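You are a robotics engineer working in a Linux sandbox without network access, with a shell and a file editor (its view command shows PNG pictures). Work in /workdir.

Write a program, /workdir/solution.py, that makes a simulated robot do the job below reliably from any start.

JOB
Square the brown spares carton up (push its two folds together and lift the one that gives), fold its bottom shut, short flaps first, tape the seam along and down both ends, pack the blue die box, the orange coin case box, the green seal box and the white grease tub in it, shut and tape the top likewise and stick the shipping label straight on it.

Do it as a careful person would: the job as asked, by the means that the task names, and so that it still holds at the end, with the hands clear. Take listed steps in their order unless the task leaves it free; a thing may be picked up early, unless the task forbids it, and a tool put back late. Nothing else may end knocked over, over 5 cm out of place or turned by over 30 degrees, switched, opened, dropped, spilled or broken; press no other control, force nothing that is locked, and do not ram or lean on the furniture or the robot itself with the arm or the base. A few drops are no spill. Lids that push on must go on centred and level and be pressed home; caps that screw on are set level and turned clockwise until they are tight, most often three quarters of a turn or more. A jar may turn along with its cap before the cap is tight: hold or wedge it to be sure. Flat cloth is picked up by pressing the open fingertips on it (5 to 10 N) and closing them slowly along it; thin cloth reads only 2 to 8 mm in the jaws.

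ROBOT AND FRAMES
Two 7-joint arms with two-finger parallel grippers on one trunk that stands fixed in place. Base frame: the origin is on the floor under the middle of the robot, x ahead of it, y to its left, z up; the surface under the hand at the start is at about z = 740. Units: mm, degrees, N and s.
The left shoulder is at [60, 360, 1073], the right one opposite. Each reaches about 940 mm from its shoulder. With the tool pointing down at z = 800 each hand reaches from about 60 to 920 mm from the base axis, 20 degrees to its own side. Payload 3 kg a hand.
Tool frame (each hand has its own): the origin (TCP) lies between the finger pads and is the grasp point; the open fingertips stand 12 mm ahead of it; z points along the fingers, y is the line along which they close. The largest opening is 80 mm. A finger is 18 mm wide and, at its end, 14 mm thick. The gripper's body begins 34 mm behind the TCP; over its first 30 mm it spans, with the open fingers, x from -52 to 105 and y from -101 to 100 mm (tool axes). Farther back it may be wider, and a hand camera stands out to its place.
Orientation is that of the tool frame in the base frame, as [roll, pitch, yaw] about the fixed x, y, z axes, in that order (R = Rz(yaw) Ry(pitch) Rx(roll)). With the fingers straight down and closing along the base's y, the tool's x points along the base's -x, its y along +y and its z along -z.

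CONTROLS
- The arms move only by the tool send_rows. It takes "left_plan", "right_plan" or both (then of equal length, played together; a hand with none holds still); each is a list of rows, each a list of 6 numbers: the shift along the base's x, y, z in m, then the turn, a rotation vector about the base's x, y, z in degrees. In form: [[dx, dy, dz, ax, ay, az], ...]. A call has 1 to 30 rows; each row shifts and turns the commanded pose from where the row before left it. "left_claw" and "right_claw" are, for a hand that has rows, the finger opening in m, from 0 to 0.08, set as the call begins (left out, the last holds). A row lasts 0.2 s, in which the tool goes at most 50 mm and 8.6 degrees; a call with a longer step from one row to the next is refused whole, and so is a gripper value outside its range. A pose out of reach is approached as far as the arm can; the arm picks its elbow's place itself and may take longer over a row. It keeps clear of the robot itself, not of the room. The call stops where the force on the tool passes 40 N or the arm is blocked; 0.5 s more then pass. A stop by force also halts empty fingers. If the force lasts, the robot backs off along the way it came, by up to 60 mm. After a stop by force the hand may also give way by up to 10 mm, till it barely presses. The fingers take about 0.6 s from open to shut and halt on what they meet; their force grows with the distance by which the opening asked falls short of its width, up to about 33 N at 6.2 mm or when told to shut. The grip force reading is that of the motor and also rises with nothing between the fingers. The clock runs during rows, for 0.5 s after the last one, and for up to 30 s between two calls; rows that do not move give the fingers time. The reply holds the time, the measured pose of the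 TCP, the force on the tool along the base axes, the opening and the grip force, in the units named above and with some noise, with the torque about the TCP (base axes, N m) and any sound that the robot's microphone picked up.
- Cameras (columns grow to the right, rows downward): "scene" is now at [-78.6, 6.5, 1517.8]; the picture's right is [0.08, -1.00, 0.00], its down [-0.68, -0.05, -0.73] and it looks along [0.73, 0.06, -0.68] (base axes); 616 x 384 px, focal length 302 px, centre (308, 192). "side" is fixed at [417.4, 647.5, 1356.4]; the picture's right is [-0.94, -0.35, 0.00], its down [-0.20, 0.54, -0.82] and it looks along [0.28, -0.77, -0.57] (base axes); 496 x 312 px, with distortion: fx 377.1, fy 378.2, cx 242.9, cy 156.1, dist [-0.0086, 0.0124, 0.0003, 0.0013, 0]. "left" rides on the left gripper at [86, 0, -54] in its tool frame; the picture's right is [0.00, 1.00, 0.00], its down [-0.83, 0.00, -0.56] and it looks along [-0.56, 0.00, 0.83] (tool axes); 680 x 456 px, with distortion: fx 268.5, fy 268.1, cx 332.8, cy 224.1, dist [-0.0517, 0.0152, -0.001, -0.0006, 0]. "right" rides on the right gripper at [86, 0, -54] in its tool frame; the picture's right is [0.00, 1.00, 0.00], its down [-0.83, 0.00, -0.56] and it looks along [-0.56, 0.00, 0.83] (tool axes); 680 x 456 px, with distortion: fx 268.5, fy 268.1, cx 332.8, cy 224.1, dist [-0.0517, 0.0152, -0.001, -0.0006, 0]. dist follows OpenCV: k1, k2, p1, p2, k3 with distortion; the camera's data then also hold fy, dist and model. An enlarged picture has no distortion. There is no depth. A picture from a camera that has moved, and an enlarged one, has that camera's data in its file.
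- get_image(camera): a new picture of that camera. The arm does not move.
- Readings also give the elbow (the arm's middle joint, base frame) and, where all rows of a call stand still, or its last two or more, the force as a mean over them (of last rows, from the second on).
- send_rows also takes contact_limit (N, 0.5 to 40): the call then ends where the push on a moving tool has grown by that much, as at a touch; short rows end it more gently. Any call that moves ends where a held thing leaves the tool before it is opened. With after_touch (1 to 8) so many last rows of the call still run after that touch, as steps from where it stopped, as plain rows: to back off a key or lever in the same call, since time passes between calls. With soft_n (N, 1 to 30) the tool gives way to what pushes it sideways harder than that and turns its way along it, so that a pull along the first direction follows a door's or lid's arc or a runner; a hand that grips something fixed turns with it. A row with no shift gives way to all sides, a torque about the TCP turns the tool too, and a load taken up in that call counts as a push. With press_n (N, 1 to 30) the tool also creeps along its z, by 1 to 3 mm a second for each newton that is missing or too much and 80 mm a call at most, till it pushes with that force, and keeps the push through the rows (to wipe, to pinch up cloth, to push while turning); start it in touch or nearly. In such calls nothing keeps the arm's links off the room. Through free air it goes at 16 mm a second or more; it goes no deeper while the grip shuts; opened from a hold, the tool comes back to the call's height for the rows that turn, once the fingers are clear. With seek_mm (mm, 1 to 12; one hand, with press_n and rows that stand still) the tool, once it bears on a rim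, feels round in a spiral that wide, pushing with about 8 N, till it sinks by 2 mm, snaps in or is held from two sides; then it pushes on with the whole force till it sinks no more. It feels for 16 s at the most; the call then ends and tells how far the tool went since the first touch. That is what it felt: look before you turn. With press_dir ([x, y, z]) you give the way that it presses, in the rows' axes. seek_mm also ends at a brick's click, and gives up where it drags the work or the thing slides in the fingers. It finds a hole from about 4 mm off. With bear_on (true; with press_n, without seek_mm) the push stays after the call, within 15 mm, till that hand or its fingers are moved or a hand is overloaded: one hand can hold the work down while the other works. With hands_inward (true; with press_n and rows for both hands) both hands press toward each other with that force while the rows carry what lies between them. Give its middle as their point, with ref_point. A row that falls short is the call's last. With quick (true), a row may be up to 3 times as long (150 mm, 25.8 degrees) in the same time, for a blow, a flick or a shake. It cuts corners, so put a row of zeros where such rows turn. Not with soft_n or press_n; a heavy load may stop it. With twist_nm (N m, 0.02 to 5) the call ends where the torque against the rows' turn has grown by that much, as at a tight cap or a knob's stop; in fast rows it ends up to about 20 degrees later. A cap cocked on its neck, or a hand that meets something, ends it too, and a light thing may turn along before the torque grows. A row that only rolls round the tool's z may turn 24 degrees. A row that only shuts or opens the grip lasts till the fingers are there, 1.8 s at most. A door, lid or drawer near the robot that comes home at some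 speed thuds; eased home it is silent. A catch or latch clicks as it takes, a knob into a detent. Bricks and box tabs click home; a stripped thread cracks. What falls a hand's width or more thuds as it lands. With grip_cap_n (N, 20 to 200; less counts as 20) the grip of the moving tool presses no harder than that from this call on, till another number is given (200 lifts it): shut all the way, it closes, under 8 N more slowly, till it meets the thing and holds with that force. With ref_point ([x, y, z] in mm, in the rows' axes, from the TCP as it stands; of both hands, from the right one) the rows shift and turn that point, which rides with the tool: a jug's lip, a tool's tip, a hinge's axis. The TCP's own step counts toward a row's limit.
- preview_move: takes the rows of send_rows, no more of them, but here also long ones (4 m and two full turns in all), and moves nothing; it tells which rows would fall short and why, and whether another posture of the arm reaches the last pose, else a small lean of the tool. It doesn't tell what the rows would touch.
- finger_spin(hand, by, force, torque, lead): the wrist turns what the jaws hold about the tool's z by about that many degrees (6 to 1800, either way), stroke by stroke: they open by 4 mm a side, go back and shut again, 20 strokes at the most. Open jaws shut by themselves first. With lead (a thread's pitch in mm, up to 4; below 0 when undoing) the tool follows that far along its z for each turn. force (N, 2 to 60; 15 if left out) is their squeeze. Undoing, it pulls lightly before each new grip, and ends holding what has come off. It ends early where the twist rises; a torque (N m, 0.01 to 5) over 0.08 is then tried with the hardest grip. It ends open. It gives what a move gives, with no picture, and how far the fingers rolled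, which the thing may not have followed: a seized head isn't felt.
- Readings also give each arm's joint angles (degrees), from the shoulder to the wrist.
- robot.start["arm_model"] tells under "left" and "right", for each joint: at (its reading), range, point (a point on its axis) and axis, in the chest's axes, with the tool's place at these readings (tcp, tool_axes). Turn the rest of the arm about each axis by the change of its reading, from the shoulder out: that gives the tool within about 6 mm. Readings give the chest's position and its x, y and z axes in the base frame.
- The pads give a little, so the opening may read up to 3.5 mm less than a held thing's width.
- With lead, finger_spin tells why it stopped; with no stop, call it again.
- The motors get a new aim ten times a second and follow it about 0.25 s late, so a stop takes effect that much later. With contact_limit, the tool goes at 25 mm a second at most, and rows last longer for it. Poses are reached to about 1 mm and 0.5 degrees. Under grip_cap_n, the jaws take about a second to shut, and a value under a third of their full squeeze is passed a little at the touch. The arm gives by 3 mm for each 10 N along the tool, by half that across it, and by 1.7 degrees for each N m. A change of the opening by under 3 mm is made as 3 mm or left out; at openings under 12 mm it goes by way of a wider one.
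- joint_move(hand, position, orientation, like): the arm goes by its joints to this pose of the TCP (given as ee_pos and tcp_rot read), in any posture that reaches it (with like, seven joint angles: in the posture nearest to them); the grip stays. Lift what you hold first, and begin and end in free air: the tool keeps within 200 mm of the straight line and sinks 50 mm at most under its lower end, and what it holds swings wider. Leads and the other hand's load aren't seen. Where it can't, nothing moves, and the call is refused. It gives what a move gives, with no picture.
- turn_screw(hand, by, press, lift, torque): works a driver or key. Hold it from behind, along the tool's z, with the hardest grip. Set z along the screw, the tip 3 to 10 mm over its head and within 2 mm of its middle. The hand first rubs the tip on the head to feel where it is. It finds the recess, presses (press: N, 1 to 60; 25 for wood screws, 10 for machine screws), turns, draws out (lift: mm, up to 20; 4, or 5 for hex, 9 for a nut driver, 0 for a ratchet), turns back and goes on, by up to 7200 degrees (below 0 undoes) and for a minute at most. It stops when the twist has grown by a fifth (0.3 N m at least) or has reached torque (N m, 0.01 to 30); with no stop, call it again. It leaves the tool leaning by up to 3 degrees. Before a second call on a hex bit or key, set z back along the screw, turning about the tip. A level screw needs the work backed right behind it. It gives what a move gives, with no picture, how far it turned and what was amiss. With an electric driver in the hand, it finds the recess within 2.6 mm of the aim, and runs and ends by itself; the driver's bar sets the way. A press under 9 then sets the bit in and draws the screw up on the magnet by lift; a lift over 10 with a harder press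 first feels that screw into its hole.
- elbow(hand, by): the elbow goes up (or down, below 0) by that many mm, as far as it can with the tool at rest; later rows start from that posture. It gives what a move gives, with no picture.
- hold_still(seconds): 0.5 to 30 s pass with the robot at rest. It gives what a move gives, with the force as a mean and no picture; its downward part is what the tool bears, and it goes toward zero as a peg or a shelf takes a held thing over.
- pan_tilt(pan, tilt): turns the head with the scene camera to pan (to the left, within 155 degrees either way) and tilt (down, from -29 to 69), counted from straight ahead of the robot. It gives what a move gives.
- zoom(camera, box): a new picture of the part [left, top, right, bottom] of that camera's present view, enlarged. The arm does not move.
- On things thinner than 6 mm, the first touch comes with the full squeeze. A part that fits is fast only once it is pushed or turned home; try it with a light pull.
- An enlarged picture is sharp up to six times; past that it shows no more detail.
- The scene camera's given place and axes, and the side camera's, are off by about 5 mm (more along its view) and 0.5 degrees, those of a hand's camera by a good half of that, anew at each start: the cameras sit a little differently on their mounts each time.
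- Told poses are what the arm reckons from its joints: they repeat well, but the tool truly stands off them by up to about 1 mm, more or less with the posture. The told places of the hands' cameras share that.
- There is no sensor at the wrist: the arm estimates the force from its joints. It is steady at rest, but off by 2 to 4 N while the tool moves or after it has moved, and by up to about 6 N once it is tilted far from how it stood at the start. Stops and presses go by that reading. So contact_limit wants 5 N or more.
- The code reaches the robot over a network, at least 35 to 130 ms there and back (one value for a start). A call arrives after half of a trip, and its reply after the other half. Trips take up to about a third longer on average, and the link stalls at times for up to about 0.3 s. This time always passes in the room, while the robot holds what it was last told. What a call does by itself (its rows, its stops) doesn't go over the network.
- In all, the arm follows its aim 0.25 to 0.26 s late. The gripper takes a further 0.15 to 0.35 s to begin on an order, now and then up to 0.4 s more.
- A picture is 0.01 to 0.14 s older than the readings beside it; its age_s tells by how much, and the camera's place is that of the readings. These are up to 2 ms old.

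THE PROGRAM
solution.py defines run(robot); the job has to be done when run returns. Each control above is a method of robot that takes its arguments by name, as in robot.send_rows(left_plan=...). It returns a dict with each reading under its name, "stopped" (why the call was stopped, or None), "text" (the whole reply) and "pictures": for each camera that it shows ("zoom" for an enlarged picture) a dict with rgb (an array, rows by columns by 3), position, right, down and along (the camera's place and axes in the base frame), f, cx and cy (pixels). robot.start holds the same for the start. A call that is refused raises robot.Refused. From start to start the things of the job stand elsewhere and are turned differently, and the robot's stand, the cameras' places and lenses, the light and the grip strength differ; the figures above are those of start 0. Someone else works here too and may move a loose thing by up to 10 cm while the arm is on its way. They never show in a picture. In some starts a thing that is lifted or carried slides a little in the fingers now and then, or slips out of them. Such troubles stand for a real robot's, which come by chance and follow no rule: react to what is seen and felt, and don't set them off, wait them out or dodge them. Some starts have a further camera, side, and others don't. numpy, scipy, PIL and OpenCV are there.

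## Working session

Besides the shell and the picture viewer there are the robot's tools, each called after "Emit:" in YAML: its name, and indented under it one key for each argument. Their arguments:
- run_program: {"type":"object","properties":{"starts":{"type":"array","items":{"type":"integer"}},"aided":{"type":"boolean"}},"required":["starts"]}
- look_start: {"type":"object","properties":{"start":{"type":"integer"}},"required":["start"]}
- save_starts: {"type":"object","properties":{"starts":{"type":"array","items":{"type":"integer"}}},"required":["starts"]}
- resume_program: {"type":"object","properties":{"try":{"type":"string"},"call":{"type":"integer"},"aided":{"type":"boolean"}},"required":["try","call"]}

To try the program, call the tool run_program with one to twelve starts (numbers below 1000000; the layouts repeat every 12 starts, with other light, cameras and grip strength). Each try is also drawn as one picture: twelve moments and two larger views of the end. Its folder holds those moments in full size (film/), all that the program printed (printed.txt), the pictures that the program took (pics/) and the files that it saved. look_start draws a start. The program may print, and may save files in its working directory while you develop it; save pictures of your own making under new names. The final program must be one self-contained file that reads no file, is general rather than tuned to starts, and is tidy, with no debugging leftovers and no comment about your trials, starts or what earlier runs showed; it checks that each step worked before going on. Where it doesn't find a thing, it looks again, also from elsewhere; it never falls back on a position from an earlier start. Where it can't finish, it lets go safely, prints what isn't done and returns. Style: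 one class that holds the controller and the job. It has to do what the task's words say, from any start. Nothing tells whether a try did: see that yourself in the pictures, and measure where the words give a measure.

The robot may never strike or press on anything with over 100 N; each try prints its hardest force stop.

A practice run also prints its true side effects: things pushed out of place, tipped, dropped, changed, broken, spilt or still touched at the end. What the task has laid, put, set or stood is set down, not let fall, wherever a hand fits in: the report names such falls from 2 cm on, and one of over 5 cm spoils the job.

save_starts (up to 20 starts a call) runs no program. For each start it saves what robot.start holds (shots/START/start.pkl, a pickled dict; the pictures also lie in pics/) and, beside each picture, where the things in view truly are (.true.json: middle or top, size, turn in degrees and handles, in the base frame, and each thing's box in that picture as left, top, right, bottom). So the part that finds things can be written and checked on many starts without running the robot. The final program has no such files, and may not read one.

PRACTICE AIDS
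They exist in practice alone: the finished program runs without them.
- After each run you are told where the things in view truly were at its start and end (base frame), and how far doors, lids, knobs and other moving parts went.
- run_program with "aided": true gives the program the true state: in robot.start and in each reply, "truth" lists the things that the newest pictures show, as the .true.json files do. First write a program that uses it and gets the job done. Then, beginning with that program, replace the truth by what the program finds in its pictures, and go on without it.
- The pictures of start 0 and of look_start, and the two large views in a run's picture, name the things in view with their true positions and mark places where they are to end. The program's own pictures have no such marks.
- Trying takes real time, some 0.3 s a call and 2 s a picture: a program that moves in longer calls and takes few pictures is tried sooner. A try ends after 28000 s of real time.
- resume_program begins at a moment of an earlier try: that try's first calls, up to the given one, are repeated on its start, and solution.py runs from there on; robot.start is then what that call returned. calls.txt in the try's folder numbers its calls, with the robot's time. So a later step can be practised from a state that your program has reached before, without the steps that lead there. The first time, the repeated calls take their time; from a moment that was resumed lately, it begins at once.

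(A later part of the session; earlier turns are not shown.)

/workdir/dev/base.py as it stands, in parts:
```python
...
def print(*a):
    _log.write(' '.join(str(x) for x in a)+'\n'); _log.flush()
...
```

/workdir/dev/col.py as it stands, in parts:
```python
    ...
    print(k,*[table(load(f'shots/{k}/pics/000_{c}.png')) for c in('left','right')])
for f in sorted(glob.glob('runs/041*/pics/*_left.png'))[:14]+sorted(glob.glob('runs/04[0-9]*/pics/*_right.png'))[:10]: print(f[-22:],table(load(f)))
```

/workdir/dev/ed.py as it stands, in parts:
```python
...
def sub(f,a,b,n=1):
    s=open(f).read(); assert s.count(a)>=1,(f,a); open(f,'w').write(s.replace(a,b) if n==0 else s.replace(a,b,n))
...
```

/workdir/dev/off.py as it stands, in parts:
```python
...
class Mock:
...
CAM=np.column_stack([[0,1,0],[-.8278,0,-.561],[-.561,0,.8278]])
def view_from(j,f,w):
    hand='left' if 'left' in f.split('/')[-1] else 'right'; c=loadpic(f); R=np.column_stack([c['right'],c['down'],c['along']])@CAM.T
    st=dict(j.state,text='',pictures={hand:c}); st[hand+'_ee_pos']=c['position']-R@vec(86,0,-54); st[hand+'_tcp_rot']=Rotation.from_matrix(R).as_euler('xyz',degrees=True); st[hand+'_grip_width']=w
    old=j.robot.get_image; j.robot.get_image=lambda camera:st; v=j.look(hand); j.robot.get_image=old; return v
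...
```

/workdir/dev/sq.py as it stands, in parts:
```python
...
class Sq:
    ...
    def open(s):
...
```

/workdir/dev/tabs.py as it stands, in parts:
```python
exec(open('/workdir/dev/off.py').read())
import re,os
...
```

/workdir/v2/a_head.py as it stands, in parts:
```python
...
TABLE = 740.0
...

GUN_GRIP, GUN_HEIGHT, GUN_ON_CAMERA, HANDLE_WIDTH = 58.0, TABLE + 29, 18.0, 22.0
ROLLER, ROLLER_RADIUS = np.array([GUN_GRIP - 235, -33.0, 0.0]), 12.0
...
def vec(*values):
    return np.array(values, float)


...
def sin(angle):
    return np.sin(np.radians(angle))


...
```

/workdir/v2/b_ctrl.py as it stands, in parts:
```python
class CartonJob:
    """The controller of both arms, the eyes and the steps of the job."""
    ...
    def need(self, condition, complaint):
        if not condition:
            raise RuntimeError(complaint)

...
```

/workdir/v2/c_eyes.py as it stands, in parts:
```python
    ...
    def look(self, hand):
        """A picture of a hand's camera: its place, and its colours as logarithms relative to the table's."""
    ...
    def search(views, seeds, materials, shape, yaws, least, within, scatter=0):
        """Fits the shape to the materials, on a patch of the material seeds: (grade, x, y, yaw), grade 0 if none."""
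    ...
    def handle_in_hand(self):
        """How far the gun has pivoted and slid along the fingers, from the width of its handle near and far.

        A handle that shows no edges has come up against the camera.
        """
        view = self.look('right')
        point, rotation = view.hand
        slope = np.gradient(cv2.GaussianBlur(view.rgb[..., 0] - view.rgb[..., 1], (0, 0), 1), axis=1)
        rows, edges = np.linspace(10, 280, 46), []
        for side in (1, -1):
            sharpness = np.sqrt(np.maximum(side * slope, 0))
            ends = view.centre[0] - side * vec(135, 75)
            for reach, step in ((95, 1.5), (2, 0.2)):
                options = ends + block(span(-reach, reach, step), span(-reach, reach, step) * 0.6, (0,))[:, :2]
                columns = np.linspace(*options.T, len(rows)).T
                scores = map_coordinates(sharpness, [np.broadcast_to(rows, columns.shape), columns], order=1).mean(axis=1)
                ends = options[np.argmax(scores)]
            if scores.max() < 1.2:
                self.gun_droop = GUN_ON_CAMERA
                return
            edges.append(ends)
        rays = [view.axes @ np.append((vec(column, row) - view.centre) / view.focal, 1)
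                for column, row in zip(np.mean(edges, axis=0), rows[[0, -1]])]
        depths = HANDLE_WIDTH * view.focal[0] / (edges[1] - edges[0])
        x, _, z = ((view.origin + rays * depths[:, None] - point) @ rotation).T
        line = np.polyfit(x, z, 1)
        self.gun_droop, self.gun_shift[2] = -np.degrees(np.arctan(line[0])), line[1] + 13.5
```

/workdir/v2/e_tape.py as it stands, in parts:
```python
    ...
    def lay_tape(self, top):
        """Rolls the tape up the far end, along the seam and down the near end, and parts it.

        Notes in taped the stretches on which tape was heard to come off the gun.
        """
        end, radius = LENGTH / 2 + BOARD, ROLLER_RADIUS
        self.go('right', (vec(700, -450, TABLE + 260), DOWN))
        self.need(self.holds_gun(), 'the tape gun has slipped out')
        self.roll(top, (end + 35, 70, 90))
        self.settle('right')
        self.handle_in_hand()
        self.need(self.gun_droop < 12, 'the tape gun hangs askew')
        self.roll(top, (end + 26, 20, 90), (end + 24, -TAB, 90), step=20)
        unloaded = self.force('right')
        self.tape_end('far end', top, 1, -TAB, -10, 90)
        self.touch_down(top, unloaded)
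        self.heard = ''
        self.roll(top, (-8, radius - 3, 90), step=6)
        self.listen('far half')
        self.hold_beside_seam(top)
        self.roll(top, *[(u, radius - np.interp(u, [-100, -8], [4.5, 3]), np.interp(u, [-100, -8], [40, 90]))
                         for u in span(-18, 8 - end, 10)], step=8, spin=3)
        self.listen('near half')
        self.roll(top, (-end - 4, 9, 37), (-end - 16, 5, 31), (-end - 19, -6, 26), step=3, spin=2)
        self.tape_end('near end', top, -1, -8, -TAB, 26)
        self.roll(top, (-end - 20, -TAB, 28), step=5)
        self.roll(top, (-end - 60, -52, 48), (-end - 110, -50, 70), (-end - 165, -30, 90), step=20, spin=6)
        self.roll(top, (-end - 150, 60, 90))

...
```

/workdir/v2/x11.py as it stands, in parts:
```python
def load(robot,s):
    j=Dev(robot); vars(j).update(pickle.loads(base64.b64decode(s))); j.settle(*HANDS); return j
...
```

```bash
cd /workdir; dev/sm 069; python3 dev/tabs.py 069
```

```text
24: 5:c+98/100 7:greeng0.84 7:#226SLIP in carton green None ( 7:green>238 7:#258SLIP in carton red None (ar 7:red>232 9:#315stopped in row 6 (right hand): the force on the tool passed its limit at 43 N  9:gun>104 9:gun>88 9:gun>28 9:#366SLIP 9:gun>255 9:gun>260 9:c+100/100 L u -2 v 35 angle 0.9  DONE 944
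25: 1:#51SLIP 4:#135OOR 5:c+100/100 7:#242SLIP in carton orange None  7:orange>234 7:orange>278 8:cartong0.82 8:F20@fold_long_fl 9:c+99/100 L u 1 v 36 angle 0.3  DONE 930
26: 5:c+100/100 7:#241SLIP in carton red None (ar 7:red>26 7:redg0.64 7:red-tilt 87 7:redg0.67 7:red-tilt 87 7:#259SLIP in carton red None (ar 7:red>415 7:redg0.80 7:red-tilt 87 7:redg0.58 7:red-tilt 87 7:redg0.67 7:red-tilt 87 7:redg0.59 7:red-tilt 87 7:redg0.67 7:red-tilt 87 7:redg0.59 7:red-tilt 87 7:redg0.65 7:red-tilt 87 7:redg0.76 7:red-tilt 87 7:redg0.68 7:red-tilt 87 in carton red None (ar 7:carton>26 9:gung0.72 FAIL@9 RuntimeError: the tape gun does not get over the seam
27: 5:gung0.74 5:c+100/100 7:#240SLIP in carton red None (ar 7:red>80 7:redg0.74 7:red-tilt 180x2 in carton red None (ar 9:gung0.72 9:#295SLIP 9:gun>29 9:gung0.73 9:gun>38 9:c+100/100 L u -1 v 36 angle -0.1  DONE 865
28: 5:c+100/100 7:orange>94 9:c+100/100 L u 2 v 36 angle 0.9  DONE 873
29: 5:gung0.73x2 5:gung0.72 5:gung0.71 FAIL@5 RuntimeError: the tape gun does not get over the seam
30: 5:c+100/100 9:#317SLIP 9:gun>186 9:gun>142 9:gun>131 9:gun>132 9:#329OORx2 FAIL@9 RuntimeError: cannot find the tape gun
31: 1:#20SLIP 1:green>173 1:#47SLIPx2 1:blue>117 5:#155SLIP 5:gun>55 5:gun>57 FAIL@5 RuntimeError: the tape gun does not get over the seam
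32: 1:#60SLIP 5:c+100/100 9:#307SLIP 9:c+100/100 L u 2 v 33 angle 4.6  DONE 847
33: 1:green>59 5:#138SLIP 5:gun>93 5:gun>96 5:c+100/100 6:cartong0.84 9:c+99/100 L u -0 v 33 angle -0.5  DONE 848
34: FAIL@1 RuntimeError: neither hand can take the seal box
35: 5:c+100/100 9:c+100/100 L u -3 v 34 angle -0.1  DONE 804
start24 bottom 61 =90 lbf=90 rbf=92? lw=88 rw=88
start24 top 109 f=88 ltf=92 rtf=90 lw=88 rw=88
start25 bottom 60 f=90 lbf=90 rbf=93 lw=87 rw=87
start25 top 109 f=90 ltf=90 rtf=90 lw=88 rw=88
start26 bottom 62 =90 lbf=90 rbf=92? lw=87 rw=87
start27 bottom 63 =90 lbf=90 rbf=92? lw=87 rw=87
start27 top 109 f=90 ltf=91 rtf=90 lw=88 rw=88
start28 bottom 63 =90 lbf=90 rbf=93? lw=87 rw=87
start28 top 108 f=90 ltf=93 rtf=90 lw=88 rw=88
start30 bottom 65 f=90 lbf=90 rbf=92 lw=87 rw=87
start32 bottom 57 =90 lbf=90 rbf=92? lw=87 rw=87
start32 top 109 f=89 ltf=90 rtf=90 lw=88 rw=88
start33 bottom 63 f=89 lbf=90 rbf=92 lw=87 rw=87
start33 top 109 f=90 ltf=90 rtf=91 lw=88 rw=88
start35 bottom 62 =90 lbf=90 rbf=94? lw=87 rw=87
start35 top 109 f=90 ltf=91 rtf=90 lw=88 rw=88
```

```bash
cd /workdir; dev/lg 069_start29 5 all | head -70
```

```text
== 5 tape the bottom @117 264s
#118 268s swing r[ 719 -559  921] w80 
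  gun [ 699.8 -629.9] 12.1 g0.95 err [-4.1  0. ] 1.1
#120 270s swing r[ 699 -629  829] w80 
  gun [ 697.9 -630.1] 11.3 g0.82 err [-6.  -0.2] 0.3
#122 271s grip_gun r[ 698 -629  814] w52 
#123 274s grip_gun r[ 698 -629  770] w52 
#124 276s grip_gun r[ 698 -629  770] w22 
#125 278s rise r[ 699 -629  800] F[-1  1 -6] w22 
#126 280s swing r[ 700 -479  810] F[-1  0 -4] w22 
#127 281s lay_tape r[ 700 -449 1000] F[ 0  1 -6] w22 
#128 286s roll r[ 824 -155 1167] F[-1  0 -5] w22 
  in hand 18.0 [0. 0. 0.] true 17.9 [-6.   0.9  2.4]
#130 288s draw_back r[ 838 -159 1182] F[-3  2 -6] w22 
#131 290s draw_back r[ 838 -159 1283] F[ 0  1 -6] w22 
#132 294s lay_gun r[ 639 -451 1041] F[-1  1 -5] w22 
  in hand -3.3 [  0.    0.  -31.9] true 18.9 [-5.9  0.1  3.7]
#134 296s lay_gun r[ 697 -632  793] w22 
#135 298s lower r[ 697 -632  771] w22 
#136 300s lower r[ 697 -632  771] w22 
#137 302s lower r[ 697 -632  771] w52 
#138 302s lay_gun r[ 696 -629  792] w52 
#139 304s swing r[ 657 -630  919] w80 
  gun [ 700.6 -629.7] 12.0 g0.94 err [-3.3  1.3] 1.0
#141 306s swing r[ 660 -629  919] w80 
  gun [ 700.8 -630.3] 11.7 g0.94 err [-3.1  0.6] 0.7
#143 308s swing r[ 700 -630  829] w80 
  gun [ 697.7 -631.7] 11.4 g0.73 err [-6.2 -0.8] 0.4
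#145 309s grip_gun r[ 699 -631  814] w52 
#146 312s grip_gun r[ 699 -632  769] w52 
#147 314s grip_gun r[ 699 -631  769] w22 
#148 315s rise r[ 699 -631  798] F[ 0  0 -5] w22 
#149 317s swing r[ 700 -480  808] F[-1  1 -6] w22 
#150 319s lay_tape r[ 699 -450  999] F[ 0  0 -4] w22 
#151 323s roll r[ 824 -156 1166] F[-1  1 -7] w22 
  in hand 13.4 [ 0.   0.  -1.4] true 13.5 [-5.9  1.2  0.9]
#153 325s draw_back r[ 839 -160 1181] F[-2  2 -6] w22 
#154 327s draw_back r[ 838 -160 1281] F[-3  2 -5] w22 
#155 331s lay_gun r[ 639 -450 1040] F[ 0  0 -6] w22 
  in hand -3.2 [  0.    0.  -31.6] true 18.2 [-5.8  0.2  1.9]
#157 333s lay_gun r[ 697 -631  792] w22 
#158 335s lower r[ 697 -631  770] w22 
#159 336s lower r[ 698 -631  770] w22 
#160 338s lower r[ 698 -631  770] w52 
#161 339s lay_gun r[ 697 -630  792] w52 
#162 341s swing r[ 656 -630  920] w80 
  gun [ 699.8 -629.3] 11.9 g0.94 err [-3.1  0.6] 0.9
#164 342s swing r[ 659 -629  920] w80 
  gun [ 699.9 -629. ] 12.2 g0.94 err [-3.  1.] 1.2
#166 344s swing r[ 700 -629  829] w80 
  gun [ 696.7 -630.8] 11.5 g0.73 err [-6.2 -0.9] 0.5
#168 346s grip_gun r[ 698 -630  814] w52 
#169 349s grip_gun r[ 698 -630  769] w52 
#170 351s grip_gun r[ 698 -630  769] w22 
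#171 352s rise r[ 698 -629  799] F[ 0  2 -5] w22 
#172 354s swing r[ 700 -480  809] F[ 0  1 -5] w22 
#173 356s lay_tape r[ 699 -450  999] F[ 0  0 -5] w22 
#174 360s roll r[ 824 -156 1166] F[ 0  1 -5] w22 
  in hand 18.0 [0. 0. 0.] true 18.1 [-5.2  1.   1.2]
#176 362s draw_back r[ 838 -159 1181] F[-1  1 -6] w22 
#177 363s draw_back r[ 838 -159 1282] F[-1  1 -6] w22 
#178 368s lay_gun r[ 639 -450 1040] F[-1  0 -5] w22 
  in hand -3.2 [  0.    0.  -31.7] true 17.9 [-5.4  0.6  2.3]
#180 370s lay_gun r[ 696 -630  792] w22 
#181 372s lower r[ 697 -630  770] w22 
#182 373s lower r[ 697 -631  770] w22 
#183 375s lower r[ 696 -630  770] w52 
#184 376s lay_gun r[ 697 -630  793] w52 
#185 378s swing r[ 657 -630  919] w80 
  gun [ 699.3 -628.9] 12.0 g0.94 err [-3.6  1.1] 1.0
```

```bash
cd /workdir; grep -h 'in hand' runs/069_start*/log.txt | cut -c1-90 | awk '{print}' | head -5; for s in 24 25 26 27 28 29 30 31 32 33 35; do echo "$s: $(grep 'in hand' runs/069_start$s/log.txt | sed 's/  in hand //; s/\[ *0\. *0\. *//; s/\[[^]]*\]$//; s/\[[^]]*0\. */[/' | tr '\n' '|' | cut -c1-300)"; done
```

```text
  in hand 7.3 [ 0.   0.  -0.6] true 7.0 [-2.   0.   0.2]
  in hand 6.9 [-2.8  0.   0.2] true 6.8 [-2.5  0.2  1. ]
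  in hand 7.1 [0. 0. 0.] true 6.6 [-4.6 -0.1  1.3]
  in hand 18.0 [0. 0. 0.] true 55.9 [-59.8  -0.7  85.2]
  in hand 6.9 [0.  0.  1.3] true 7.2 [-4.5  0.3  2.7]
24: 7.3 -0.6] true 7.0 |6.9 [2] true 6.8 |7.1 0.] true 6.6 |18.0 0.] true 55.9 |6.9 1.3] true 7.2 |-0.2 -1.6] true -0.2 |-0.1 [7] true 0.7 |
25: 10.3 -2.2] true 10.0 |10.1 [-1.3] true 10.1 |7.1 -1.] true 7.1 |7.2 [5] true 6.9 |
26: 9.2 1.3] true 8.8 |10.3 [1.2] true 9.7 |14.7 -0.1] true 14.5 |14.4 -0.7] true 14.7 |14.3 -2.] true 14.2 |13.1 -4.6] true 15.3 |18.0 0.] true 16.5 |18.0 0.] true 16.6 |18.0 0.] true 17.4 |18.0 0.] true 17.7 |18.0 0.] true 17.9 |18.0 0.] true 17.9 |
27: 10.4 -0.2] true 10.8 |9.9 [1.3] true 9.5 |0.1 -0.5] true 1.1 |0.6 [7] true 0.7 |
28: 0.6 2.1] true 0.1 |0.4 [2.9] true 0.2 |0.4 1.8] true -0.1 |0.6 [2.6] true 0.6 |
29: 18.0 0.] true 17.9 |-3.3 -31.9] true 18.9 |13.4 -1.4] true 13.5 |-3.2 -31.6] true 18.2 |18.0 0.] true 18.1 |-3.2 -31.7] true 17.9 |18.0 0.] true 18.6 |18.0 0.] true 17.6 |18.0 0.] true 18.5 |18.0 0.] true 18.0 |
30: 0.2 1.9] true 0.5 |0.0 [2.5] true -0.6 |
31: 18.0 0.] true 19.0 |18.0 0.] true 19.1 |18.0 0.] true 18.7 |18.0 0.] true 18.1 |18.0 0.] true 18.7 |18.0 0.] true 18.9 |18.0 0.] true 18.1 |18.0 0.] true 18.8 |18.0 0.] true 19.1 |18.0 0.] true 19.3 |
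32: 0.1 2.] true -0.3 |-0.2 [2.4] true -0.0 |0.2 0.3] true 0.1 |0.2 [8] true 0.4 |
33: -0.2 -0.6] true 0.2 |-0.3 [3] true 0.1 |-0.4 -1.6] true -0.0 |-0.0 [5] true 0.1 |
35: -0.0 0.7] true 0.3 |-0.2 [1.2] true -0.4 |-0.1 -0.4] true -0.2 |0.1 [2] true 0.2 |
```

```bash
cd /workdir; dev/lg 069_start30 9 all | head -60; echo; dev/lg 069_start34 0 | head -40
```

```text
== 9 tape the top @306 681s
#307 684s swing r[ 676 -630  920] w80 
  gun [ 717.4 -630.1] 10.4 g0.93
#309 686s swing r[ 717 -630  829] w80 
  gun [ 712.7 -631.2] 10.1 g0.93 err [-8.4 -1.2] 0.1
#311 688s grip_gun r[ 714 -631  814] w52 
#312 690s grip_gun r[ 714 -631  769] w52 
#313 692s grip_gun r[ 714 -630  770] w22 
#314 694s rise r[ 714 -630  799] w22 
#315 695s swing r[ 698 -480  809] w22 
#316 697s lay_tape r[ 699 -450 1000] w22 
   !! 317 ['stopped in row 5 (right hand): the held thing left the tool
#317 699s roll r[ 730 -372 1026] w0 thud
#318 701s holds_gun r[ 730 -372 1026] w80 
#319 702s draw_back r[ 734 -387 1040] F[ 2 -4  4] w80 
#320 704s draw_back r[ 735 -387 1140] w80 
#321 706s swing r[ 691 -372  920] w80 
  gun [ 536.6 -570.4] -132.5 g0.86
#323 711s swing r[ 536 -570  827] w80 
  gun [ 634.3 -467.7] 49.8 g0.97
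#325 717s swing r[ 634 -467  828] w80 
  gun [ 549.6 -567.5] -130.4 g0.94 err [-77.7 -91. ] 179.6
#327 723s swing r[ 550 -568  828] w80 
  gun [ 635.2 -467. ] 50.1 g0.97
   !! 329 ['right hand OOR: row 8 (row 8: joint 7 at its end (1 is at the shoulder); short by 5.0 mm and 7.0 degrees)']
#329 726s grip_gun r[ 576 -538  823] w52 
   !! 330 ['right hand OOR: row 2 (row 2: joint 7 at its end (1 is at the shoulder); short by 3.0 mm and 0.0 degrees)']
#330 727s grip_gun r[ 578 -535  820] w52 
#331 728s grip_gun r[ 578 -535  820] w52 
#332 730s rise r[ 577 -536  871] w52 
#333 731s grip_gun r[ 577 -535  871] w80 
#334 737s swing r[ 594 -468  921] w80 
#336 739s swing r[ 534 -578 1021] w80 
#338 742s swing r[ 535 -358 1020] w80 
RuntimeError: cannot find the tape gun

== 0 look round @0 0s
  flat [ 694.8 -228.6] -97.3 err [-0.2 -1.6] -0.3
  label [836.7  36.7 815. ] -8.2 err [ 0.5 -1.   0. ] -0.2
  see blue [730.   29.3] -89  g 0.93 err [ 3.  -0.7] 1 
  see orange [688.6 180.3] -12  g 0.99 err [-0.4  0.3] -1 
  see green [884.5 160.5] -0  g 0.99 err [0.5 0.5] 2 
  see red [892.2 -87.4] 5  g 0.94 err [ 1.2 -0.4]  
== 1 move the goods aside @11 2s
  see orange [688.7 180.3] -11  g 1.00 err [-0.3  0.3] -0 
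  see orange [633.  317.4] -104  g 1.00 err [-2.  -1.6] 0 
  see blue [727.1  30.5] -90  g 0.99 err [0.1 0.5] -0 
  see blue [634.  399.8] -14  g 0.97 err [-1.  -0.2] -0 
  see green [884.7 159.6] -2  g 1.00 err [ 0.7 -0.4] 0 
  see green [946.2 119.1] -8  g 1.00 err [ 3.2 -1.9] 1 
  see red [890.7 -85.9] -2  g 0.94 err [-0.3  1.1]  
  see red [820.9 -86.3] 4  g 0.93 err [-0.1  0.7]  
  see red [820.5 -86.6] -1  g 0.97 err [-0.5  0.4]  
  see red [635.2  91.2] 8  g 0.95 err [0.2 2.2]  
  see red [634.1  89.4] 3  g 0.98 err [-0.9  0.4]  
  see red [635.4 482.4] 2  g 0.97 err [-0.6  0.4]  
Traceback (most recent call last):
RuntimeError: neither hand can take the seal box
```

```bash
cd /workdir; dev/lg 069_start24 9 all | head -48; echo; dev/lg 056_start23 5 all | grep -A12 'in hand' | head -60
```

```text
== 9 tape the top @302 661s
#303 665s swing r[ 720 -536  920] w80 
  gun [ 842.4 -534.7] 5.2 g0.92
#305 667s swing r[ 842 -536  830] w80 
  gun [ 838.5 -535.7] 5.1 g0.83 err [-6.2  0.2] 0.1
#307 668s grip_gun r[ 841 -537  814] w52 
#308 671s grip_gun r[ 841 -537  770] w52 
#309 673s grip_gun r[ 840 -537  770] w22 
#310 674s rise r[ 840 -537  799] w22 
#311 676s swing r[ 700 -482  810] w22 
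#312 678s lay_tape r[ 700 -451 1000] F[ 0  0 -4] w22 
#313 682s roll r[ 816 -148 1093] w22 
  in hand 7.1 [0. 0. 0.] true 6.6 [-4.6 -0.1  1.3]
   !! 315 ['stopped in row 6 (right hand): the force on the tool passed its limit at 43 N (the readings are from after the stop)
#315 684s roll r[ 809 -143 1034] w22 rip, thud
#316 686s draw_back r[ 824 -147 1052] e[ 0.1 -0.2  3.3] w22 
#317 687s draw_back r[ 823 -146 1151] e[-0.4  0.5  2.9] w22 snap
#318 691s lay_gun r[ 639 -450 1043] e[-1.1 -0.4  3.3] F[ 0  1 -4] w22 
  in hand 18.0 [0. 0. 0.] true 55.9 [-59.8  -0.7  85.2]
#320 694s lay_gun r[ 839 -535  828] e[-0.2  0.1  4.3] w22 
#321 697s lower r[ 840 -536  767] e[ 0.4 -0.7  2.1] w22 
#322 699s lower r[ 840 -536  767] e[ 0.3 -0.7  2.3] w52 
#323 700s lay_gun r[ 839 -536  826] w52 
#324 702s swing r[ 720 -536  923] e[-0.1 -0.6  2.6] w80 
  gun [ 942.3 -526. ] 5.0 g0.91
#326 704s swing r[ 720 -526  922] e[-0.2 -0.   2.5] w80 
  gun [ 940.7 -526. ] 5.2 g0.90
#328 706s swing r[ 860 -534  832] e[-0.6 -0.2  2.6] w80 
  gun [ 942.9 -527. ] 4.9 g0.90 err [-0.8  0.9] -0.1
#330 707s grip_gun r[ 862 -534  816] e[-0.  -0.5  2.3] w52 
#331 710s grip_gun r[ 862 -534  771] e[-0.3 -0.3  2.1] w52 
#332 712s grip_gun r[ 862 -534  771] e[-0.5 -0.2  2.2] w22 
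#333 715s grip_gun r[ 780 -516  773] F[ 0  0 -4] w22 
#334 717s grip_gun r[ 779 -516  774] e[ 0.2 -0.3  2.3] w52 
#335 718s rise r[ 779 -516  871] w52 
#336 720s grip_gun r[ 779 -516  872] w80 
#337 722s swing r[ 720 -527  922] e[ 0.2 -0.1  2.3] w80 
  gun [ 857.3 -508.4] 5.2 g0.92
#339 724s swing r[ 858 -508  830] w80 
  gun [ 854.2 -509.5] 5.3 g0.77 err [-6.6  0.5] 0.3
#341 725s grip_gun r[ 856 -510  816] w52 
#342 728s grip_gun r[ 856 -510  771] w52 
#343 730s grip_gun r[ 856 -509  771] e[-0.1 -0.1  2.1] w22 
#344 731s rise r[ 855 -509  801] F[ 0  2 -4] w22 
#345 733s swing r[ 700 -480  811] w22 
#346 735s lay_gun r[ 640 -450 1041] F[ 0  2 -4] w22 
  in hand 6.9 [0.  0.  1.3] true 7.2 [-4.5  0.3  2.7]
#348 737s lay_gun r[ 839 -535  828] e[ 0.3 -0.   2.5] F[ 0  0 -4] w22 
```

```bash
cd /workdir; ls runs/069_start29/pics | tail -42 | tr '\n' ' '; echo; grep -n 'get_image' runs/069_start29/calls.txt | sed -n '28,36p'; ls runs/069_start30/pics | tail -16 | tr '\n' ' '; cat dev/mont.py; cat dev/off.py
```

```text
174_right.json 174_right.png 176_right.json 176_right.png 185_right.json 185_right.png 189_right.json 189_right.png 197_right.json 197_right.png 199_right.json 199_right.png 201_right.json 201_right.png 210_right.json 210_right.png 214_right.json 214_right.png 222_right.json 222_right.png 224_right.json 224_right.png 226_right.json 226_right.png 235_right.json 235_right.png 239_right.json 239_right.png 245_right.json 245_right.png 248_right.json 248_right.png 250_right.json 250_right.png 258_right.json 258_right.png 263_right.json 263_right.png 269_right.json 269_right.png 270_scene.json 270_scene.png 
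109:109 236.2 s get_image
119:119 267.8 s get_image
121:121 269.8 s get_image
129:129 286.5 s get_image
133:133 294.2 s get_image
140:140 304.3 s get_image
142:142 305.8 s get_image
144:144 307.7 s get_image
152:152 323.1 s get_image
372_right.json 372_right.png 374_right.json 374_right.png 377_right.json 377_right.png 379_right.json 379_right.png 386_right.json 386_right.png 388_right.json 388_right.png 390_right.json 390_right.png 391_scene.json 391_scene.png import sys
from PIL import Image, ImageDraw
out=sys.argv[1]; cols=int(sys.argv[2]); sc=float(sys.argv[3]); fs=sys.argv[4:]
ims=[]
for f in fs:
    r=f.endswith(':r'); f=f[:-2] if r else f
    m=Image.open(f).convert('RGB')
    if r: m=m.rotate(180)
    m=m.resize((int(m.width*sc),int(m.height*sc)),Image.LANCZOS); ImageDraw.Draw(m).text((3,3),f.split('/')[-1],fill=(255,255,0)); ims.append(m)
w=max(m.width for m in ims);h=max(m.height for m in ims)
W=Image.new('RGB',(w*cols,h*((len(ims)+cols-1)//cols)))
for i,m in enumerate(ims): W.paste(m,((i%cols)*w,(i//cols)*h))
W.save(out)
import sys,glob,json,pickle,time,numpy as np,cv2
src=''.join(open(f).read() for p in 'abcdefg' for f in sorted(glob.glob(f'/workdir/v2/{p}_*.py')))
exec(src)
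np.set_printoptions(precision=1,suppress=True,linewidth=200)
class Mock:
    def __init__(s,k):
        s.start=pickle.load(open(f'/workdir/shots/{k}/start.pkl','rb')); s.T={}
        for f in glob.glob(f'/workdir/shots/{k}/pics/*.true.json'):
            for t in json.load(open(f))['things']: s.T[t['name']]=t
    def get_image(s,camera): return dict(s.start,text='')
def draw(view,shapes,rgb=None):
    im=np.clip(np.exp(np.dstack([view.light+view.red*2/3-view.blue/3,view.light-(view.red+view.blue)/3,view.light+view.blue*2/3-view.red/3]))*95-6,0,255).astype(np.uint8).copy()
    im[~view.open]//=2
    for p in shapes:
        cs,_=cv2.findContours(silhouette(view,p),cv2.RETR_LIST,cv2.CHAIN_APPROX_NONE); cv2.drawContours(im,cs,-1,(255,0,255),1)
    return im
from PIL import Image
def loadpic(f):
    c=json.load(open(f[:-4]+'.json')); c={k:(np.array(v,float) if isinstance(v,list) and v and not isinstance(v[0],(str,dict)) else v) for k,v in c.items()}; c['rgb']=np.array(Image.open(f).convert('RGB')); return c
CAM=np.column_stack([[0,1,0],[-.8278,0,-.561],[-.561,0,.8278]])
def view_from(j,f,w):
    hand='left' if 'left' in f.split('/')[-1] else 'right'; c=loadpic(f); R=np.column_stack([c['right'],c['down'],c['along']])@CAM.T
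    st=dict(j.state,text='',pictures={hand:c}); st[hand+'_ee_pos']=c['position']-R@vec(86,0,-54); st[hand+'_tcp_rot']=Rotation.from_matrix(R).as_euler('xyz',degrees=True); st[hand+'_grip_width']=w
    old=j.robot.get_image; j.robot.get_image=lambda camera:st; v=j.look(hand); j.robot.get_image=old; return v
def sheet(ims,cols,scale=1,out='/tmp/m.png'):
    ims=[cv2.resize(i,None,fx=scale,fy=scale,interpolation=cv2.INTER_AREA) for i in ims]; ims+=[ims[0]*0]*(-len(ims)%cols)
    Image.fromarray(np.vstack([np.hstack(ims[i:i+cols]) for i in range(0,len(ims),cols)])).save(out)
```

```bash
cd /workdir; rm -f /tmp/m.png; P=runs/069_start29/pics; ls $P | grep png | tail -31 | head -12 | tr '\n' ' '; Q=runs/069_start30/pics; python3 dev/mont.py /tmp/m.png 3 0.6 $P/149_right.png $P/153_right.png $P/176_right.png $Q/372_right.png $Q/374_right.png $Q/377_right.png $Q/379_right.png $Q/386_right.png $Q/391_scene.png 2>&1 | tail -1
```

```text
116_right.png 125_left.png 127_right.png 135_left.png 136_right.png 148_right.png 150_right.png 160_right.png 164_right.png 172_right.png 174_right.png 176_right.png FileNotFoundError: [Errno 2] No such file or directory: 'runs/069_start29/pics/149_right.png'
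```

```bash
cd /workdir; rm -f /tmp/m.png; P=runs/069_start29/pics; Q=runs/069_start30/pics; python3 dev/mont.py /tmp/m.png 3 0.6 $P/160_right.png $P/164_right.png $P/185_right.png $Q/372_right.png $Q/374_right.png $Q/377_right.png $Q/379_right.png $Q/386_right.png $Q/391_scene.png 2>&1 | tail -1
```

```text
(no output)
```

View /tmp/m.png

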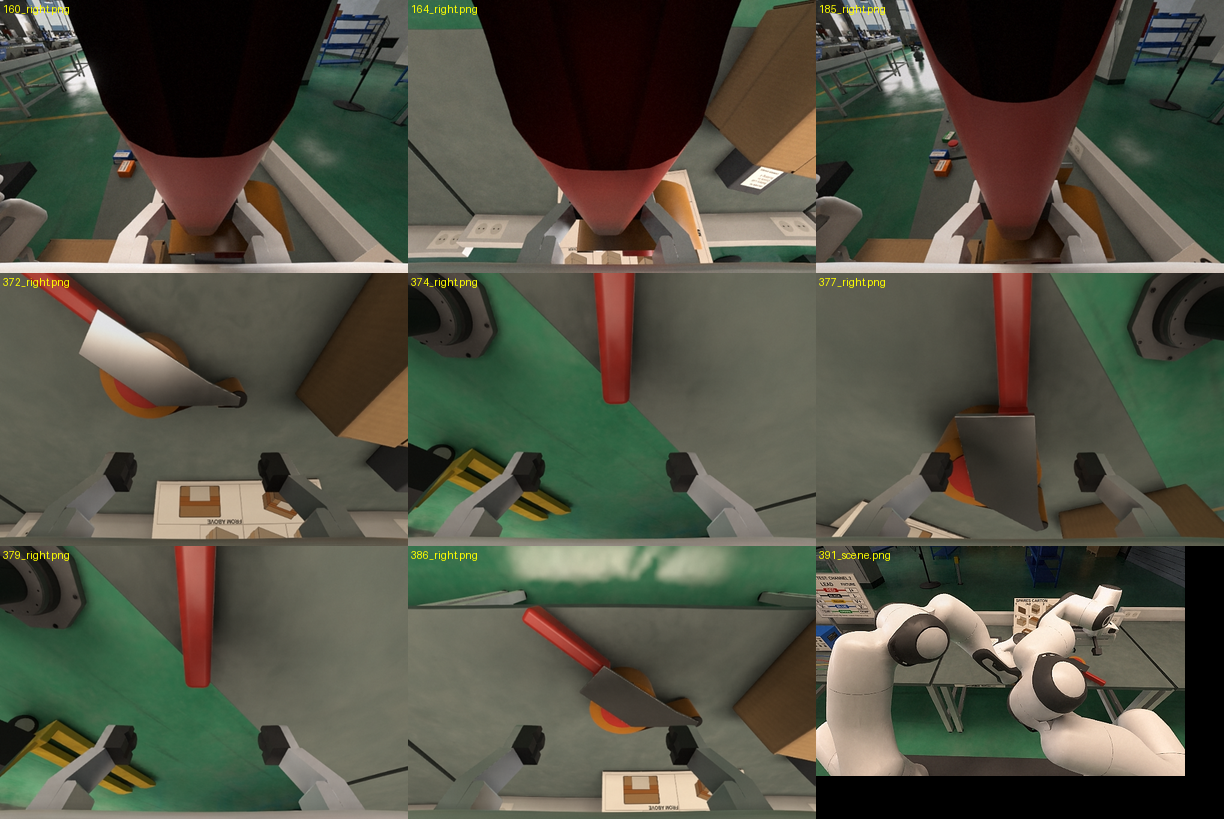

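```bash
cd /workdir; cat runs/069_start29/pics/160_right.json | head -c 700; echo; cat > dev/droop.py <<'E'
exec(open('/workdir/dev/off.py').read())
import re
D=[]
for d in sorted(glob.glob('/workdir/runs/0[56][69]_start*')):
    L=open(d+'/log.txt').read().split('\n'); pics=sorted(glob.glob(d+'/pics/*_right.png'))
    pos={f:np.array(json.load(open(f[:-4]+'.json'))['position']) for f in pics}
    used=-1
    for i,l in enumerate(L):
        if l.startswith('  in hand') and 'true' in l:
            prev=next(x for x in L[i::-1] if x.startswith('#')); p=np.array([float(x) for x in re.search(r'r\[([^\]]*)\]',prev)[1].split()])
            tr=[float(x) for x in re.findall(r'-?\d+\.?\d*',l.split('true')[1])]
            for k,f in enumerate(pics):
                if k<=used: continue
                c=json.load(open(f[:-4]+'.json')); R=np.column_stack([c['right'],c['down'],c['along']])@CAM.T
                if np.linalg.norm(pos[f]-R@vec(86,0,-54)-p)<3: used=k; D.append((f,tr,float(l.split()[2]))); break
pickle.dump(D,open('/tmp/droop.pkl','wb')); print(len(D))
for f,tr,m in D:
    if tr[0]>8:
        im=np.array(Image.open(f).convert('RGB'),float)[:,313:353].mean(axis=1); r=im[:,0]
        k=np.argmax(np.log(r[6:340]+6)-np.log(r[:334]+6))+3
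        print(f[14:].replace('/pics',''),tr,m,'row',k,r[[max(k-8,0),k+8]].round(), r[10].round())
E
python3 dev/droop.py
```

```text
{"position": [811.0, -207.5, 1252.5], "right": [0.9723, -0.2337, 0.0064], "down": [-0.1261, -0.5473, -0.8275], "along": [0.1969, 0.8036, -0.5616], "f": 268.5, "cx": 332.8, "cy": 224.1, "fy": 268.1, "dist": [-0.0517, 0.0152, -0.001, -0.0006, 0], "model": "radial", "age_s": 0.031}
109
069_start24/368_right.png [55.9, -59.8, -0.7, 85.2] 18.0 row 248 [44. 86.] 128.0
069_start25/200_right.png [10.0, -4.5, 0.4, 0.5] 10.3 row 174 [88. 91.] 73.0
069_start25/225_right.png [10.1, -4.3, 0.9, 0.8] 10.1 row 31 [56. 58.] 54.0
069_start26/162_right.png [8.8, -3.5, -0.1, 2.3] 9.2 row 298 [124. 127.] 109.0
069_start26/187_right.png [9.7, -5.7, -0.4, 2.6] 10.3 row 164 [88. 92.] 81.0
069_start26/414_right.png [14.5, -5.0, -0.0, 2.1] 14.7 row 207 [ 10. 122.] 7.0
069_start26/418_right.png [14.7, -4.8, -0.6, 2.7] 14.4 row 222 [ 32. 103.] 24.0
069_start26/437_right.png [14.2, -3.6, -0.5, 1.0] 14.3 row 235 [ 10. 121.] 7.0
069_start26/441_right.png [15.3, -3.9, -0.6, 1.1] 13.1 row 249 [ 30. 113.] 23.0
069_start26/462_right.png [16.5, -4.5, -0.3, -0.0] 18.0 row 292 [  8. 116.] 5.0
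069_start26/466_right.png [16.6, -3.9, -0.4, -0.2] 18.0 row 303 [ 19. 127.] 16.0
069_start26/485_right.png [17.4, -5.4, -0.1, 2.1] 18.0 row 293 [  9. 123.] 7.0
069_start26/489_right.png [17.7, -5.3, -0.4, 2.4] 18.0 row 305 [  9. 109.] 12.0
069_start26/507_right.png [17.9, -5.3, 0.1, 0.7] 18.0 row 314 [ 10. 127.] 5.0
069_start26/512_right.png [17.9, -4.3, 0.0, 1.8] 18.0 row 315 [ 16. 118.] 13.0
069_start27/159_right.png [10.8, -5.1, -0.0, 2.1] 10.4 row 297 [88. 93.] 72.0
069_start27/185_right.png [9.5, -6.7, -0.6, 1.8] 9.9 row 102 [56. 57.] 53.0
069_start29/160_right.png [17.9, -6.0, 0.9, 2.4] 18.0 row 263 [ 5. 96.] 3.0
069_start29/164_right.png [18.9, -5.9, 0.1, 3.7] -3.3 row 284 [ 18. 105.] 17.0
069_start29/185_right.png [13.5, -5.9, 1.2, 0.9] 13.4 row 171 [ 5. 81.] 4.0
069_start29/189_right.png [18.2, -5.8, 0.2, 1.9] -3.2 row 290 [15. 99.] 14.0
069_start29/210_right.png [18.1, -5.2, 1.0, 1.2] 18.0 row 287 [ 6. 98.] 3.0
069_start29/214_right.png [17.9, -5.4, 0.6, 2.3] -3.2 row 289 [ 16. 103.] 15.0
069_start29/235_right.png [18.6, -5.7, 1.4, 0.6] 18.0 row 287 [ 5. 96.] 2.0
069_start29/239_right.png [17.6, -6.0, -0.3, 1.9] 18.0 row 290 [15. 95.] 13.0
069_start29/258_right.png [18.5, -5.1, 1.1, 0.9] 18.0 row 290 [  7. 109.] 4.0
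069_start29/263_right.png [18.0, -5.6, -0.2, 2.1] 18.0 row 290 [13. 89.] 11.0
069_start31/204_right.png [19.0, -3.6, -0.3, 2.1] 18.0 row 298 [  9. 123.] 5.0
069_start31/209_right.png [19.1, -4.1, -0.6, 2.7] 18.0 row 300 [ 16. 109.] 13.0
069_start31/228_right.png [18.7, -3.7, 0.8, 1.3] 18.0 row 302 [  9. 124.] 5.0
069_start31/233_right.png [18.1, -4.8, -0.9, 1.8] 18.0 row 304 [ 12. 123.] 15.0
069_start31/252_right.png [18.7, -3.4, 0.2, 2.2] 18.0 row 301 [ 10. 132.] 6.0
069_start31/256_right.png [18.9, -5.4, -0.9, 3.0] 18.0 row 302 [ 15. 114.] 13.0
069_start31/276_right.png [18.1, -5.2, 0.5, 1.4] 18.0 row 303 [  9. 119.] 5.0
069_start31/280_right.png [18.8, -6.2, -0.3, 2.5] 18.0 row 304 [ 17. 118.] 14.0
069_start31/299_right.png [19.1, -3.9, 0.4, 2.3] 18.0 row 299 [  9. 121.] 5.0
069_start31/303_right.png [19.3, -5.1, -0.6, 3.4] 18.0 row 299 [ 19. 120.] 16.0
```

```bash
cd /workdir; cat dev/ed.py; python3 - <<'E'
exec(open('/workdir/dev/ed.py').read())
sub('v2/c_eyes.py','''        A handle that shows no edges has come up against the camera.
        """
        view = self.look('right')
        point, rotation = view.hand
''','''        A handle that has pivoted right up to the camera darkens the top of the picture, the farther the closer it is.
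        """
        view = self.look('right')
        point, rotation = view.hand
        middle = np.log(view.rgb[:340, int(view.centre[0]) - 20:int(view.centre[0]) + 20, 0].mean(axis=1) + 6)
        dark_rows = np.argmax(middle[6:] - middle[:-6]) + 3
        if dark_rows > 150 and middle[dark_rows + 2] - middle[:dark_rows - 3].mean() > 0.8:
            self.gun_droop, self.gun_shift[2] = np.interp(dark_rows, [170, 295], [13.2, 18.2]), 1.5
            return
''')
sub('v2/c_eyes.py','''            if scores.max() < 1.2:
                self.gun_droop = GUN_ON_CAMERA
                return
''','')
sub('v2/e_tape.py','''        self.need(self.gun_droop < 12, 'the tape gun hangs askew')
''','''        self.need(-6 < self.gun_droop < 20 and abs(self.gun_shift[2]) < 12, 'the tape gun sits badly in the hand')
''')
sub('v2/a_head.py','GUN_GRIP, GUN_HEIGHT, GUN_ON_CAMERA, HANDLE_WIDTH = 58.0, TABLE + 29, 18.0, 22.0','GUN_GRIP, GUN_HEIGHT, HANDLE_WIDTH = 58.0, TABLE + 29, 22.0')
E
cat > dev/droop2.py <<'E'
exec(open('/workdir/dev/off.py').read())
D=pickle.load(open('/tmp/droop.pkl','rb')); j=CartonJob(Mock(0)); out=[]
for f,tr,m in D:
    d=f.split('/pics')[0]; j.mount=pickle.load(open(d+'/cp2.pkl','rb'))['mount']
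    v=view_from(j,f,22); ol=j.look; j.look=lambda h:v; j.gun_shift=np.zeros(3); j.handle_in_hand(); j.look=ol
    e=177*(sin(j.gun_droop)-sin(tr[0]))+j.gun_shift[2]-tr[3]; out.append(e)
    if abs(e)>4.5: print(f[14:],tr,'%.1f %.1f'%(j.gun_droop,j.gun_shift[2]),'err %.1f'%e)
print(np.percentile(out,[5,50,95]))
E
python3 dev/droop2.py; v2/go 5 5 069_start29
```

```text
import os
os.chdir('/workdir/v2')
def sub(f,a,b,n=1):
    s=open(f).read(); assert s.count(a)>=1,(f,a); open(f,'w').write(s.replace(a,b) if n==0 else s.replace(a,b,n))
def between(f,a,b,new):
    s=open(f).read(); i=s.index(a); j=s.index(b,i) if b else len(s); open(f,'w').write(s[:i]+new+s[j:])
069_start24/pics/368_right.png [55.9, -59.8, -0.7, 85.2] 18.0 0.0 err -177.1
069_start26/pics/418_right.png [14.7, -4.8, -0.6, 2.7] 14.5 -1.2 err -4.6
069_start26/pics/441_right.png [15.3, -3.9, -0.6, 1.1] 13.2 -4.6 err -11.9
069_start29/pics/164_right.png [18.9, -5.9, 0.1, 3.7] -3.2 -31.9 err -102.8
069_start29/pics/189_right.png [18.2, -5.8, 0.2, 1.9] -3.2 -31.9 err -98.9
069_start29/pics/214_right.png [17.9, -5.4, 0.6, 2.3] -3.1 -31.8 err -97.9
069_start31/pics/204_right.png [19.0, -3.6, -0.3, 2.1] 18.0 0.0 err -5.0
069_start31/pics/209_right.png [19.1, -4.1, -0.6, 2.7] 18.0 0.0 err -5.9
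069_start31/pics/256_right.png [18.9, -5.4, -0.9, 3.0] 18.0 0.0 err -5.6
069_start31/pics/280_right.png [18.8, -6.2, -0.3, 2.5] 18.0 0.0 err -4.8
069_start31/pics/299_right.png [19.1, -3.9, 0.4, 2.3] 18.0 0.0 err -5.5
069_start31/pics/303_right.png [19.3, -5.1, -0.6, 3.4] 18.0 0.0 err -7.2
[-6.7 -0.3  2.8]
/workdir/runs/069_start29/cp5.pkl call 117Traceback (most recent call last):
  File "<stdin>", line 2, in <module>
  File "<string>", line 4, in sub
FileNotFoundError: [Errno 2] No such file or directory: 'v2/c_eyes.py'
```

```bash
cd /workdir; python3 - <<'E'
exec(open('/workdir/dev/ed.py').read())
sub('c_eyes.py','''        A handle that shows no edges has come up against the camera.
        """
        view = self.look('right')
        point, rotation = view.hand
''','''        A handle that has pivoted right up to the camera darkens the top of the picture, the farther the closer it is.
        """
        view = self.look('right')
        point, rotation = view.hand
        middle = np.log(view.rgb[:340, int(view.centre[0]) - 20:int(view.centre[0]) + 20, 0].mean(axis=1) + 6)
        dark_rows = np.argmax(middle[6:] - middle[:-6]) + 3
        if dark_rows > 150 and middle[dark_rows + 2] - middle[:dark_rows - 3].mean() > 0.8:
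            self.gun_droop, self.gun_shift[2] = np.interp(dark_rows, [170, 295], [13.2, 18.2]), 1.5
            return
''')
sub('c_eyes.py','''            if scores.max() < 1.2:
                self.gun_droop = GUN_ON_CAMERA
                return
''','')
sub('e_tape.py','''        self.need(self.gun_droop < 12, 'the tape gun hangs askew')
''','''        self.need(-6 < self.gun_droop < 20 and abs(self.gun_shift[2]) < 12, 'the tape gun sits badly in the hand')
''')
sub('a_head.py','GUN_GRIP, GUN_HEIGHT, GUN_ON_CAMERA, HANDLE_WIDTH = 58.0, TABLE + 29, 18.0, 22.0','GUN_GRIP, GUN_HEIGHT, HANDLE_WIDTH = 58.0, TABLE + 29, 22.0')
E
python3 dev/droop2.py; v2/go 5 5 069_start29; rm -f /tmp/m.png; P=runs/069_start24/pics; ls $P | grep png | awk -F_ '$1>=355 && $1<=378' | tr '\n' ' '
```

```text
069_start24/pics/368_right.png [55.9, -59.8, -0.7, 85.2] -43.5 -60.0 err -413.7
069_start26/pics/437_right.png [14.2, -3.6, -0.5, 1.0] 15.8 1.5 err 5.3
069_start26/pics/462_right.png [16.5, -4.5, -0.3, -0.0] 18.1 1.5 err 6.2
069_start26/pics/466_right.png [16.6, -3.9, -0.4, -0.2] 18.2 1.5 err 6.4
069_start29/pics/164_right.png [18.9, -5.9, 0.1, 3.7] 17.8 1.5 err -5.5
069_start31/pics/303_right.png [19.3, -5.1, -0.6, 3.4] 18.2 1.5 err -5.1
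[-3.5  0.1  3.4]
/workdir/runs/069_start29/cp5.pkl call 117
362_right.png 368_right.png 374_right.png 376_right.png 378_right.png 
```

```bash
cd /workdir; rm -f /tmp/m.png; P=runs/069_start24/pics; python3 dev/mont.py /tmp/m.png 2 0.7 $P/362_right.png $P/368_right.png; sed -n 312,320p runs/069_start24/calls.txt
```

```text
312 677.7 s send_rows
313 681.9 s send_rows
314 682.0 s get_image
315 683.9 s send_rows
316 685.5 s send_rows
317 687.1 s send_rows
318 691.3 s send_rows
319 691.4 s get_image
320 693.5 s send_rows
```

View /tmp/m.png

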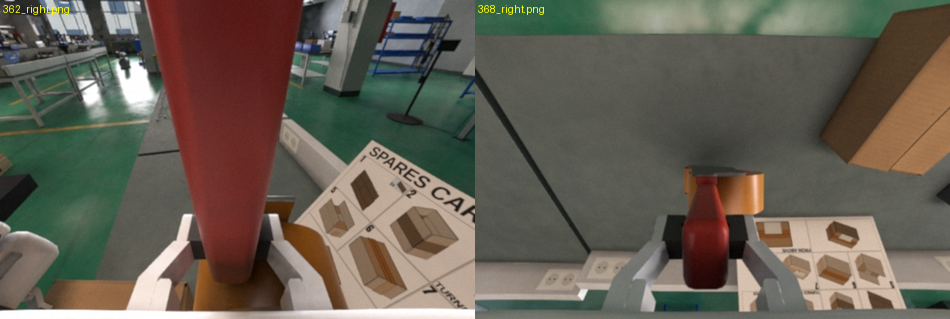

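Emit:
resume_program:
  try: "069_start29"
  call: 117
  aided: true

```text
start 29: the program ran to its end; ended at 376 s after 48 calls; force stops 0; side effects: none; picture: runs/070_start29/film.png
truly, at the start (base frame, mm): blue die box middle [637.0, -22.0, 760.0], turned 30.0 degrees; brown spares carton inside top [643.0, -273.0, 818.0], turned -91.0 degrees; orange coin case box middle [785.0, 179.0, 757.0], turned -135.0 degrees; green seal box middle [742.0, 63.0, 752.0], turned 88.0 degrees; white grease tub middle [761.0, -82.0, 759.0], turned -122.0 degrees; shipping label middle [873.0, -28.0, 815.0], turned -108.0 degrees; brown spares carton back bottom flap middle [597.0, -422.0, 751.0], turned to 0.0 degrees (shut 90.0, open 0.0); brown spares carton front bottom flap middle [599.0, -272.0, 742.0], turned to 0.0 degrees (shut 90.0, open 0.0); brown spares carton left bottom flap middle [603.0, -237.0, 748.0], turned to 0.0 degrees (shut 90.0, open 0.0); brown spares carton right bottom flap middle [601.0, -457.0, 744.0], turned to -0.0 degrees (shut 90.0, open 0.0); brown spares carton back wall middle [686.0, -423.0, 751.0], turned to 178.0 degrees (shut 90.0, open 0.0); brown spares carton left wall middle [688.0, -238.0, 748.0], turned to 2.0 degrees (shut 90.0, open 0.0); brown spares carton back top flap middle [775.0, -424.0, 751.0], turned to 0.0 degrees (shut 90.0, open 0.0); brown spares carton front top flap middle [776.0, -274.0, 742.0], turned to 0.0 degrees (shut 90.0, open 0.0); brown spares carton left top flap middle [773.0, -239.0, 748.0], turned to 0.0 degrees (shut 90.0, open 0.0)
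truly, at the end (base frame, mm): brown spares carton middle [630.0, -187.0, 866.0], turned -13.0 degrees; blue die box middle [602.0, 400.0, 760.0], turned -14.0 degrees; brown spares carton inside top [647.0, -112.0, 911.0], turned -13.0 degrees; orange coin case box middle [627.0, 320.0, 757.0], turned -104.0 degrees; green seal box middle [628.0, 560.0, 752.0], turned 69.0 degrees; white grease tub middle [660.0, 468.0, 759.0], turned 43.0 degrees; shipping label middle [873.0, -28.0, 815.0], turned -108.0 degrees; brown spares carton front bottom flap middle [638.0, -150.0, 917.0], turned to 90.2 degrees (shut 90.0, open 0.0); brown spares carton back wall middle [671.0, -39.0, 866.0], turned to 92.6 degrees (shut 90.0, open 0.0); brown spares carton left bottom flap middle [578.0, -98.0, 913.0], turned to 90.0 degrees (shut 90.0, open 0.0); brown spares carton back bottom flap middle [662.0, -76.0, 917.0], turned to 90.3 degrees (shut 90.0, open 0.0); red tape gun middle [737.0, -605.0, 769.0], turned 11.0 degrees; brown spares carton left wall middle [541.0, -87.0, 866.0], turned to 87.4 degrees (shut 90.0, open 0.0); brown spares carton front top flap middle [630.0, -186.0, 778.0], turned to 1.0 degrees (shut 90.0, open 0.0); brown spares carton right bottom flap middle [722.0, -128.0, 911.0], turned to 92.8 degrees (shut 90.0, open 0.0)
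truly, parts that move: brown spares carton back bottom flap turns from 90 (shut) to 0 (open) degrees: 0 at the start, 0 to 90.3 on the way, 90.3 at the end; brown spares carton front bottom flap turns from 90 (shut) to 0 (open) degrees: 0 at the start, 0 to 90.3 on the way, 90.2 at the end; brown spares carton left bottom flap turns from 90 (shut) to 0 (open) degrees: 0 at the start, 0 to 151.6 on the way, 90 at the end; brown spares carton right bottom flap turns from 90 (shut) to 0 (open) degrees: -0 at the start, -0 to 158.2 on the way, 92.8 at the end; brown spares carton back wall turns from 90 (shut) to 0 (open) degrees: 178 at the start, 45.9 to 178 on the way, 92.6 at the end; brown spares carton left wall turns from 90 (shut) to 0 (open) degrees: 2 at the start, 2 to 134.1 on the way, 87.4 at the end; brown spares carton back top flap turns from 90 (shut) to 0 (open) degrees: 0 at the start, -0.9 to 2.4 on the way, 0 at the end; brown spares carton front top flap turns from 90 (shut) to 0 (open) degrees: 0 at the start, -1.1 to 2 on the way, 1 at the end
```

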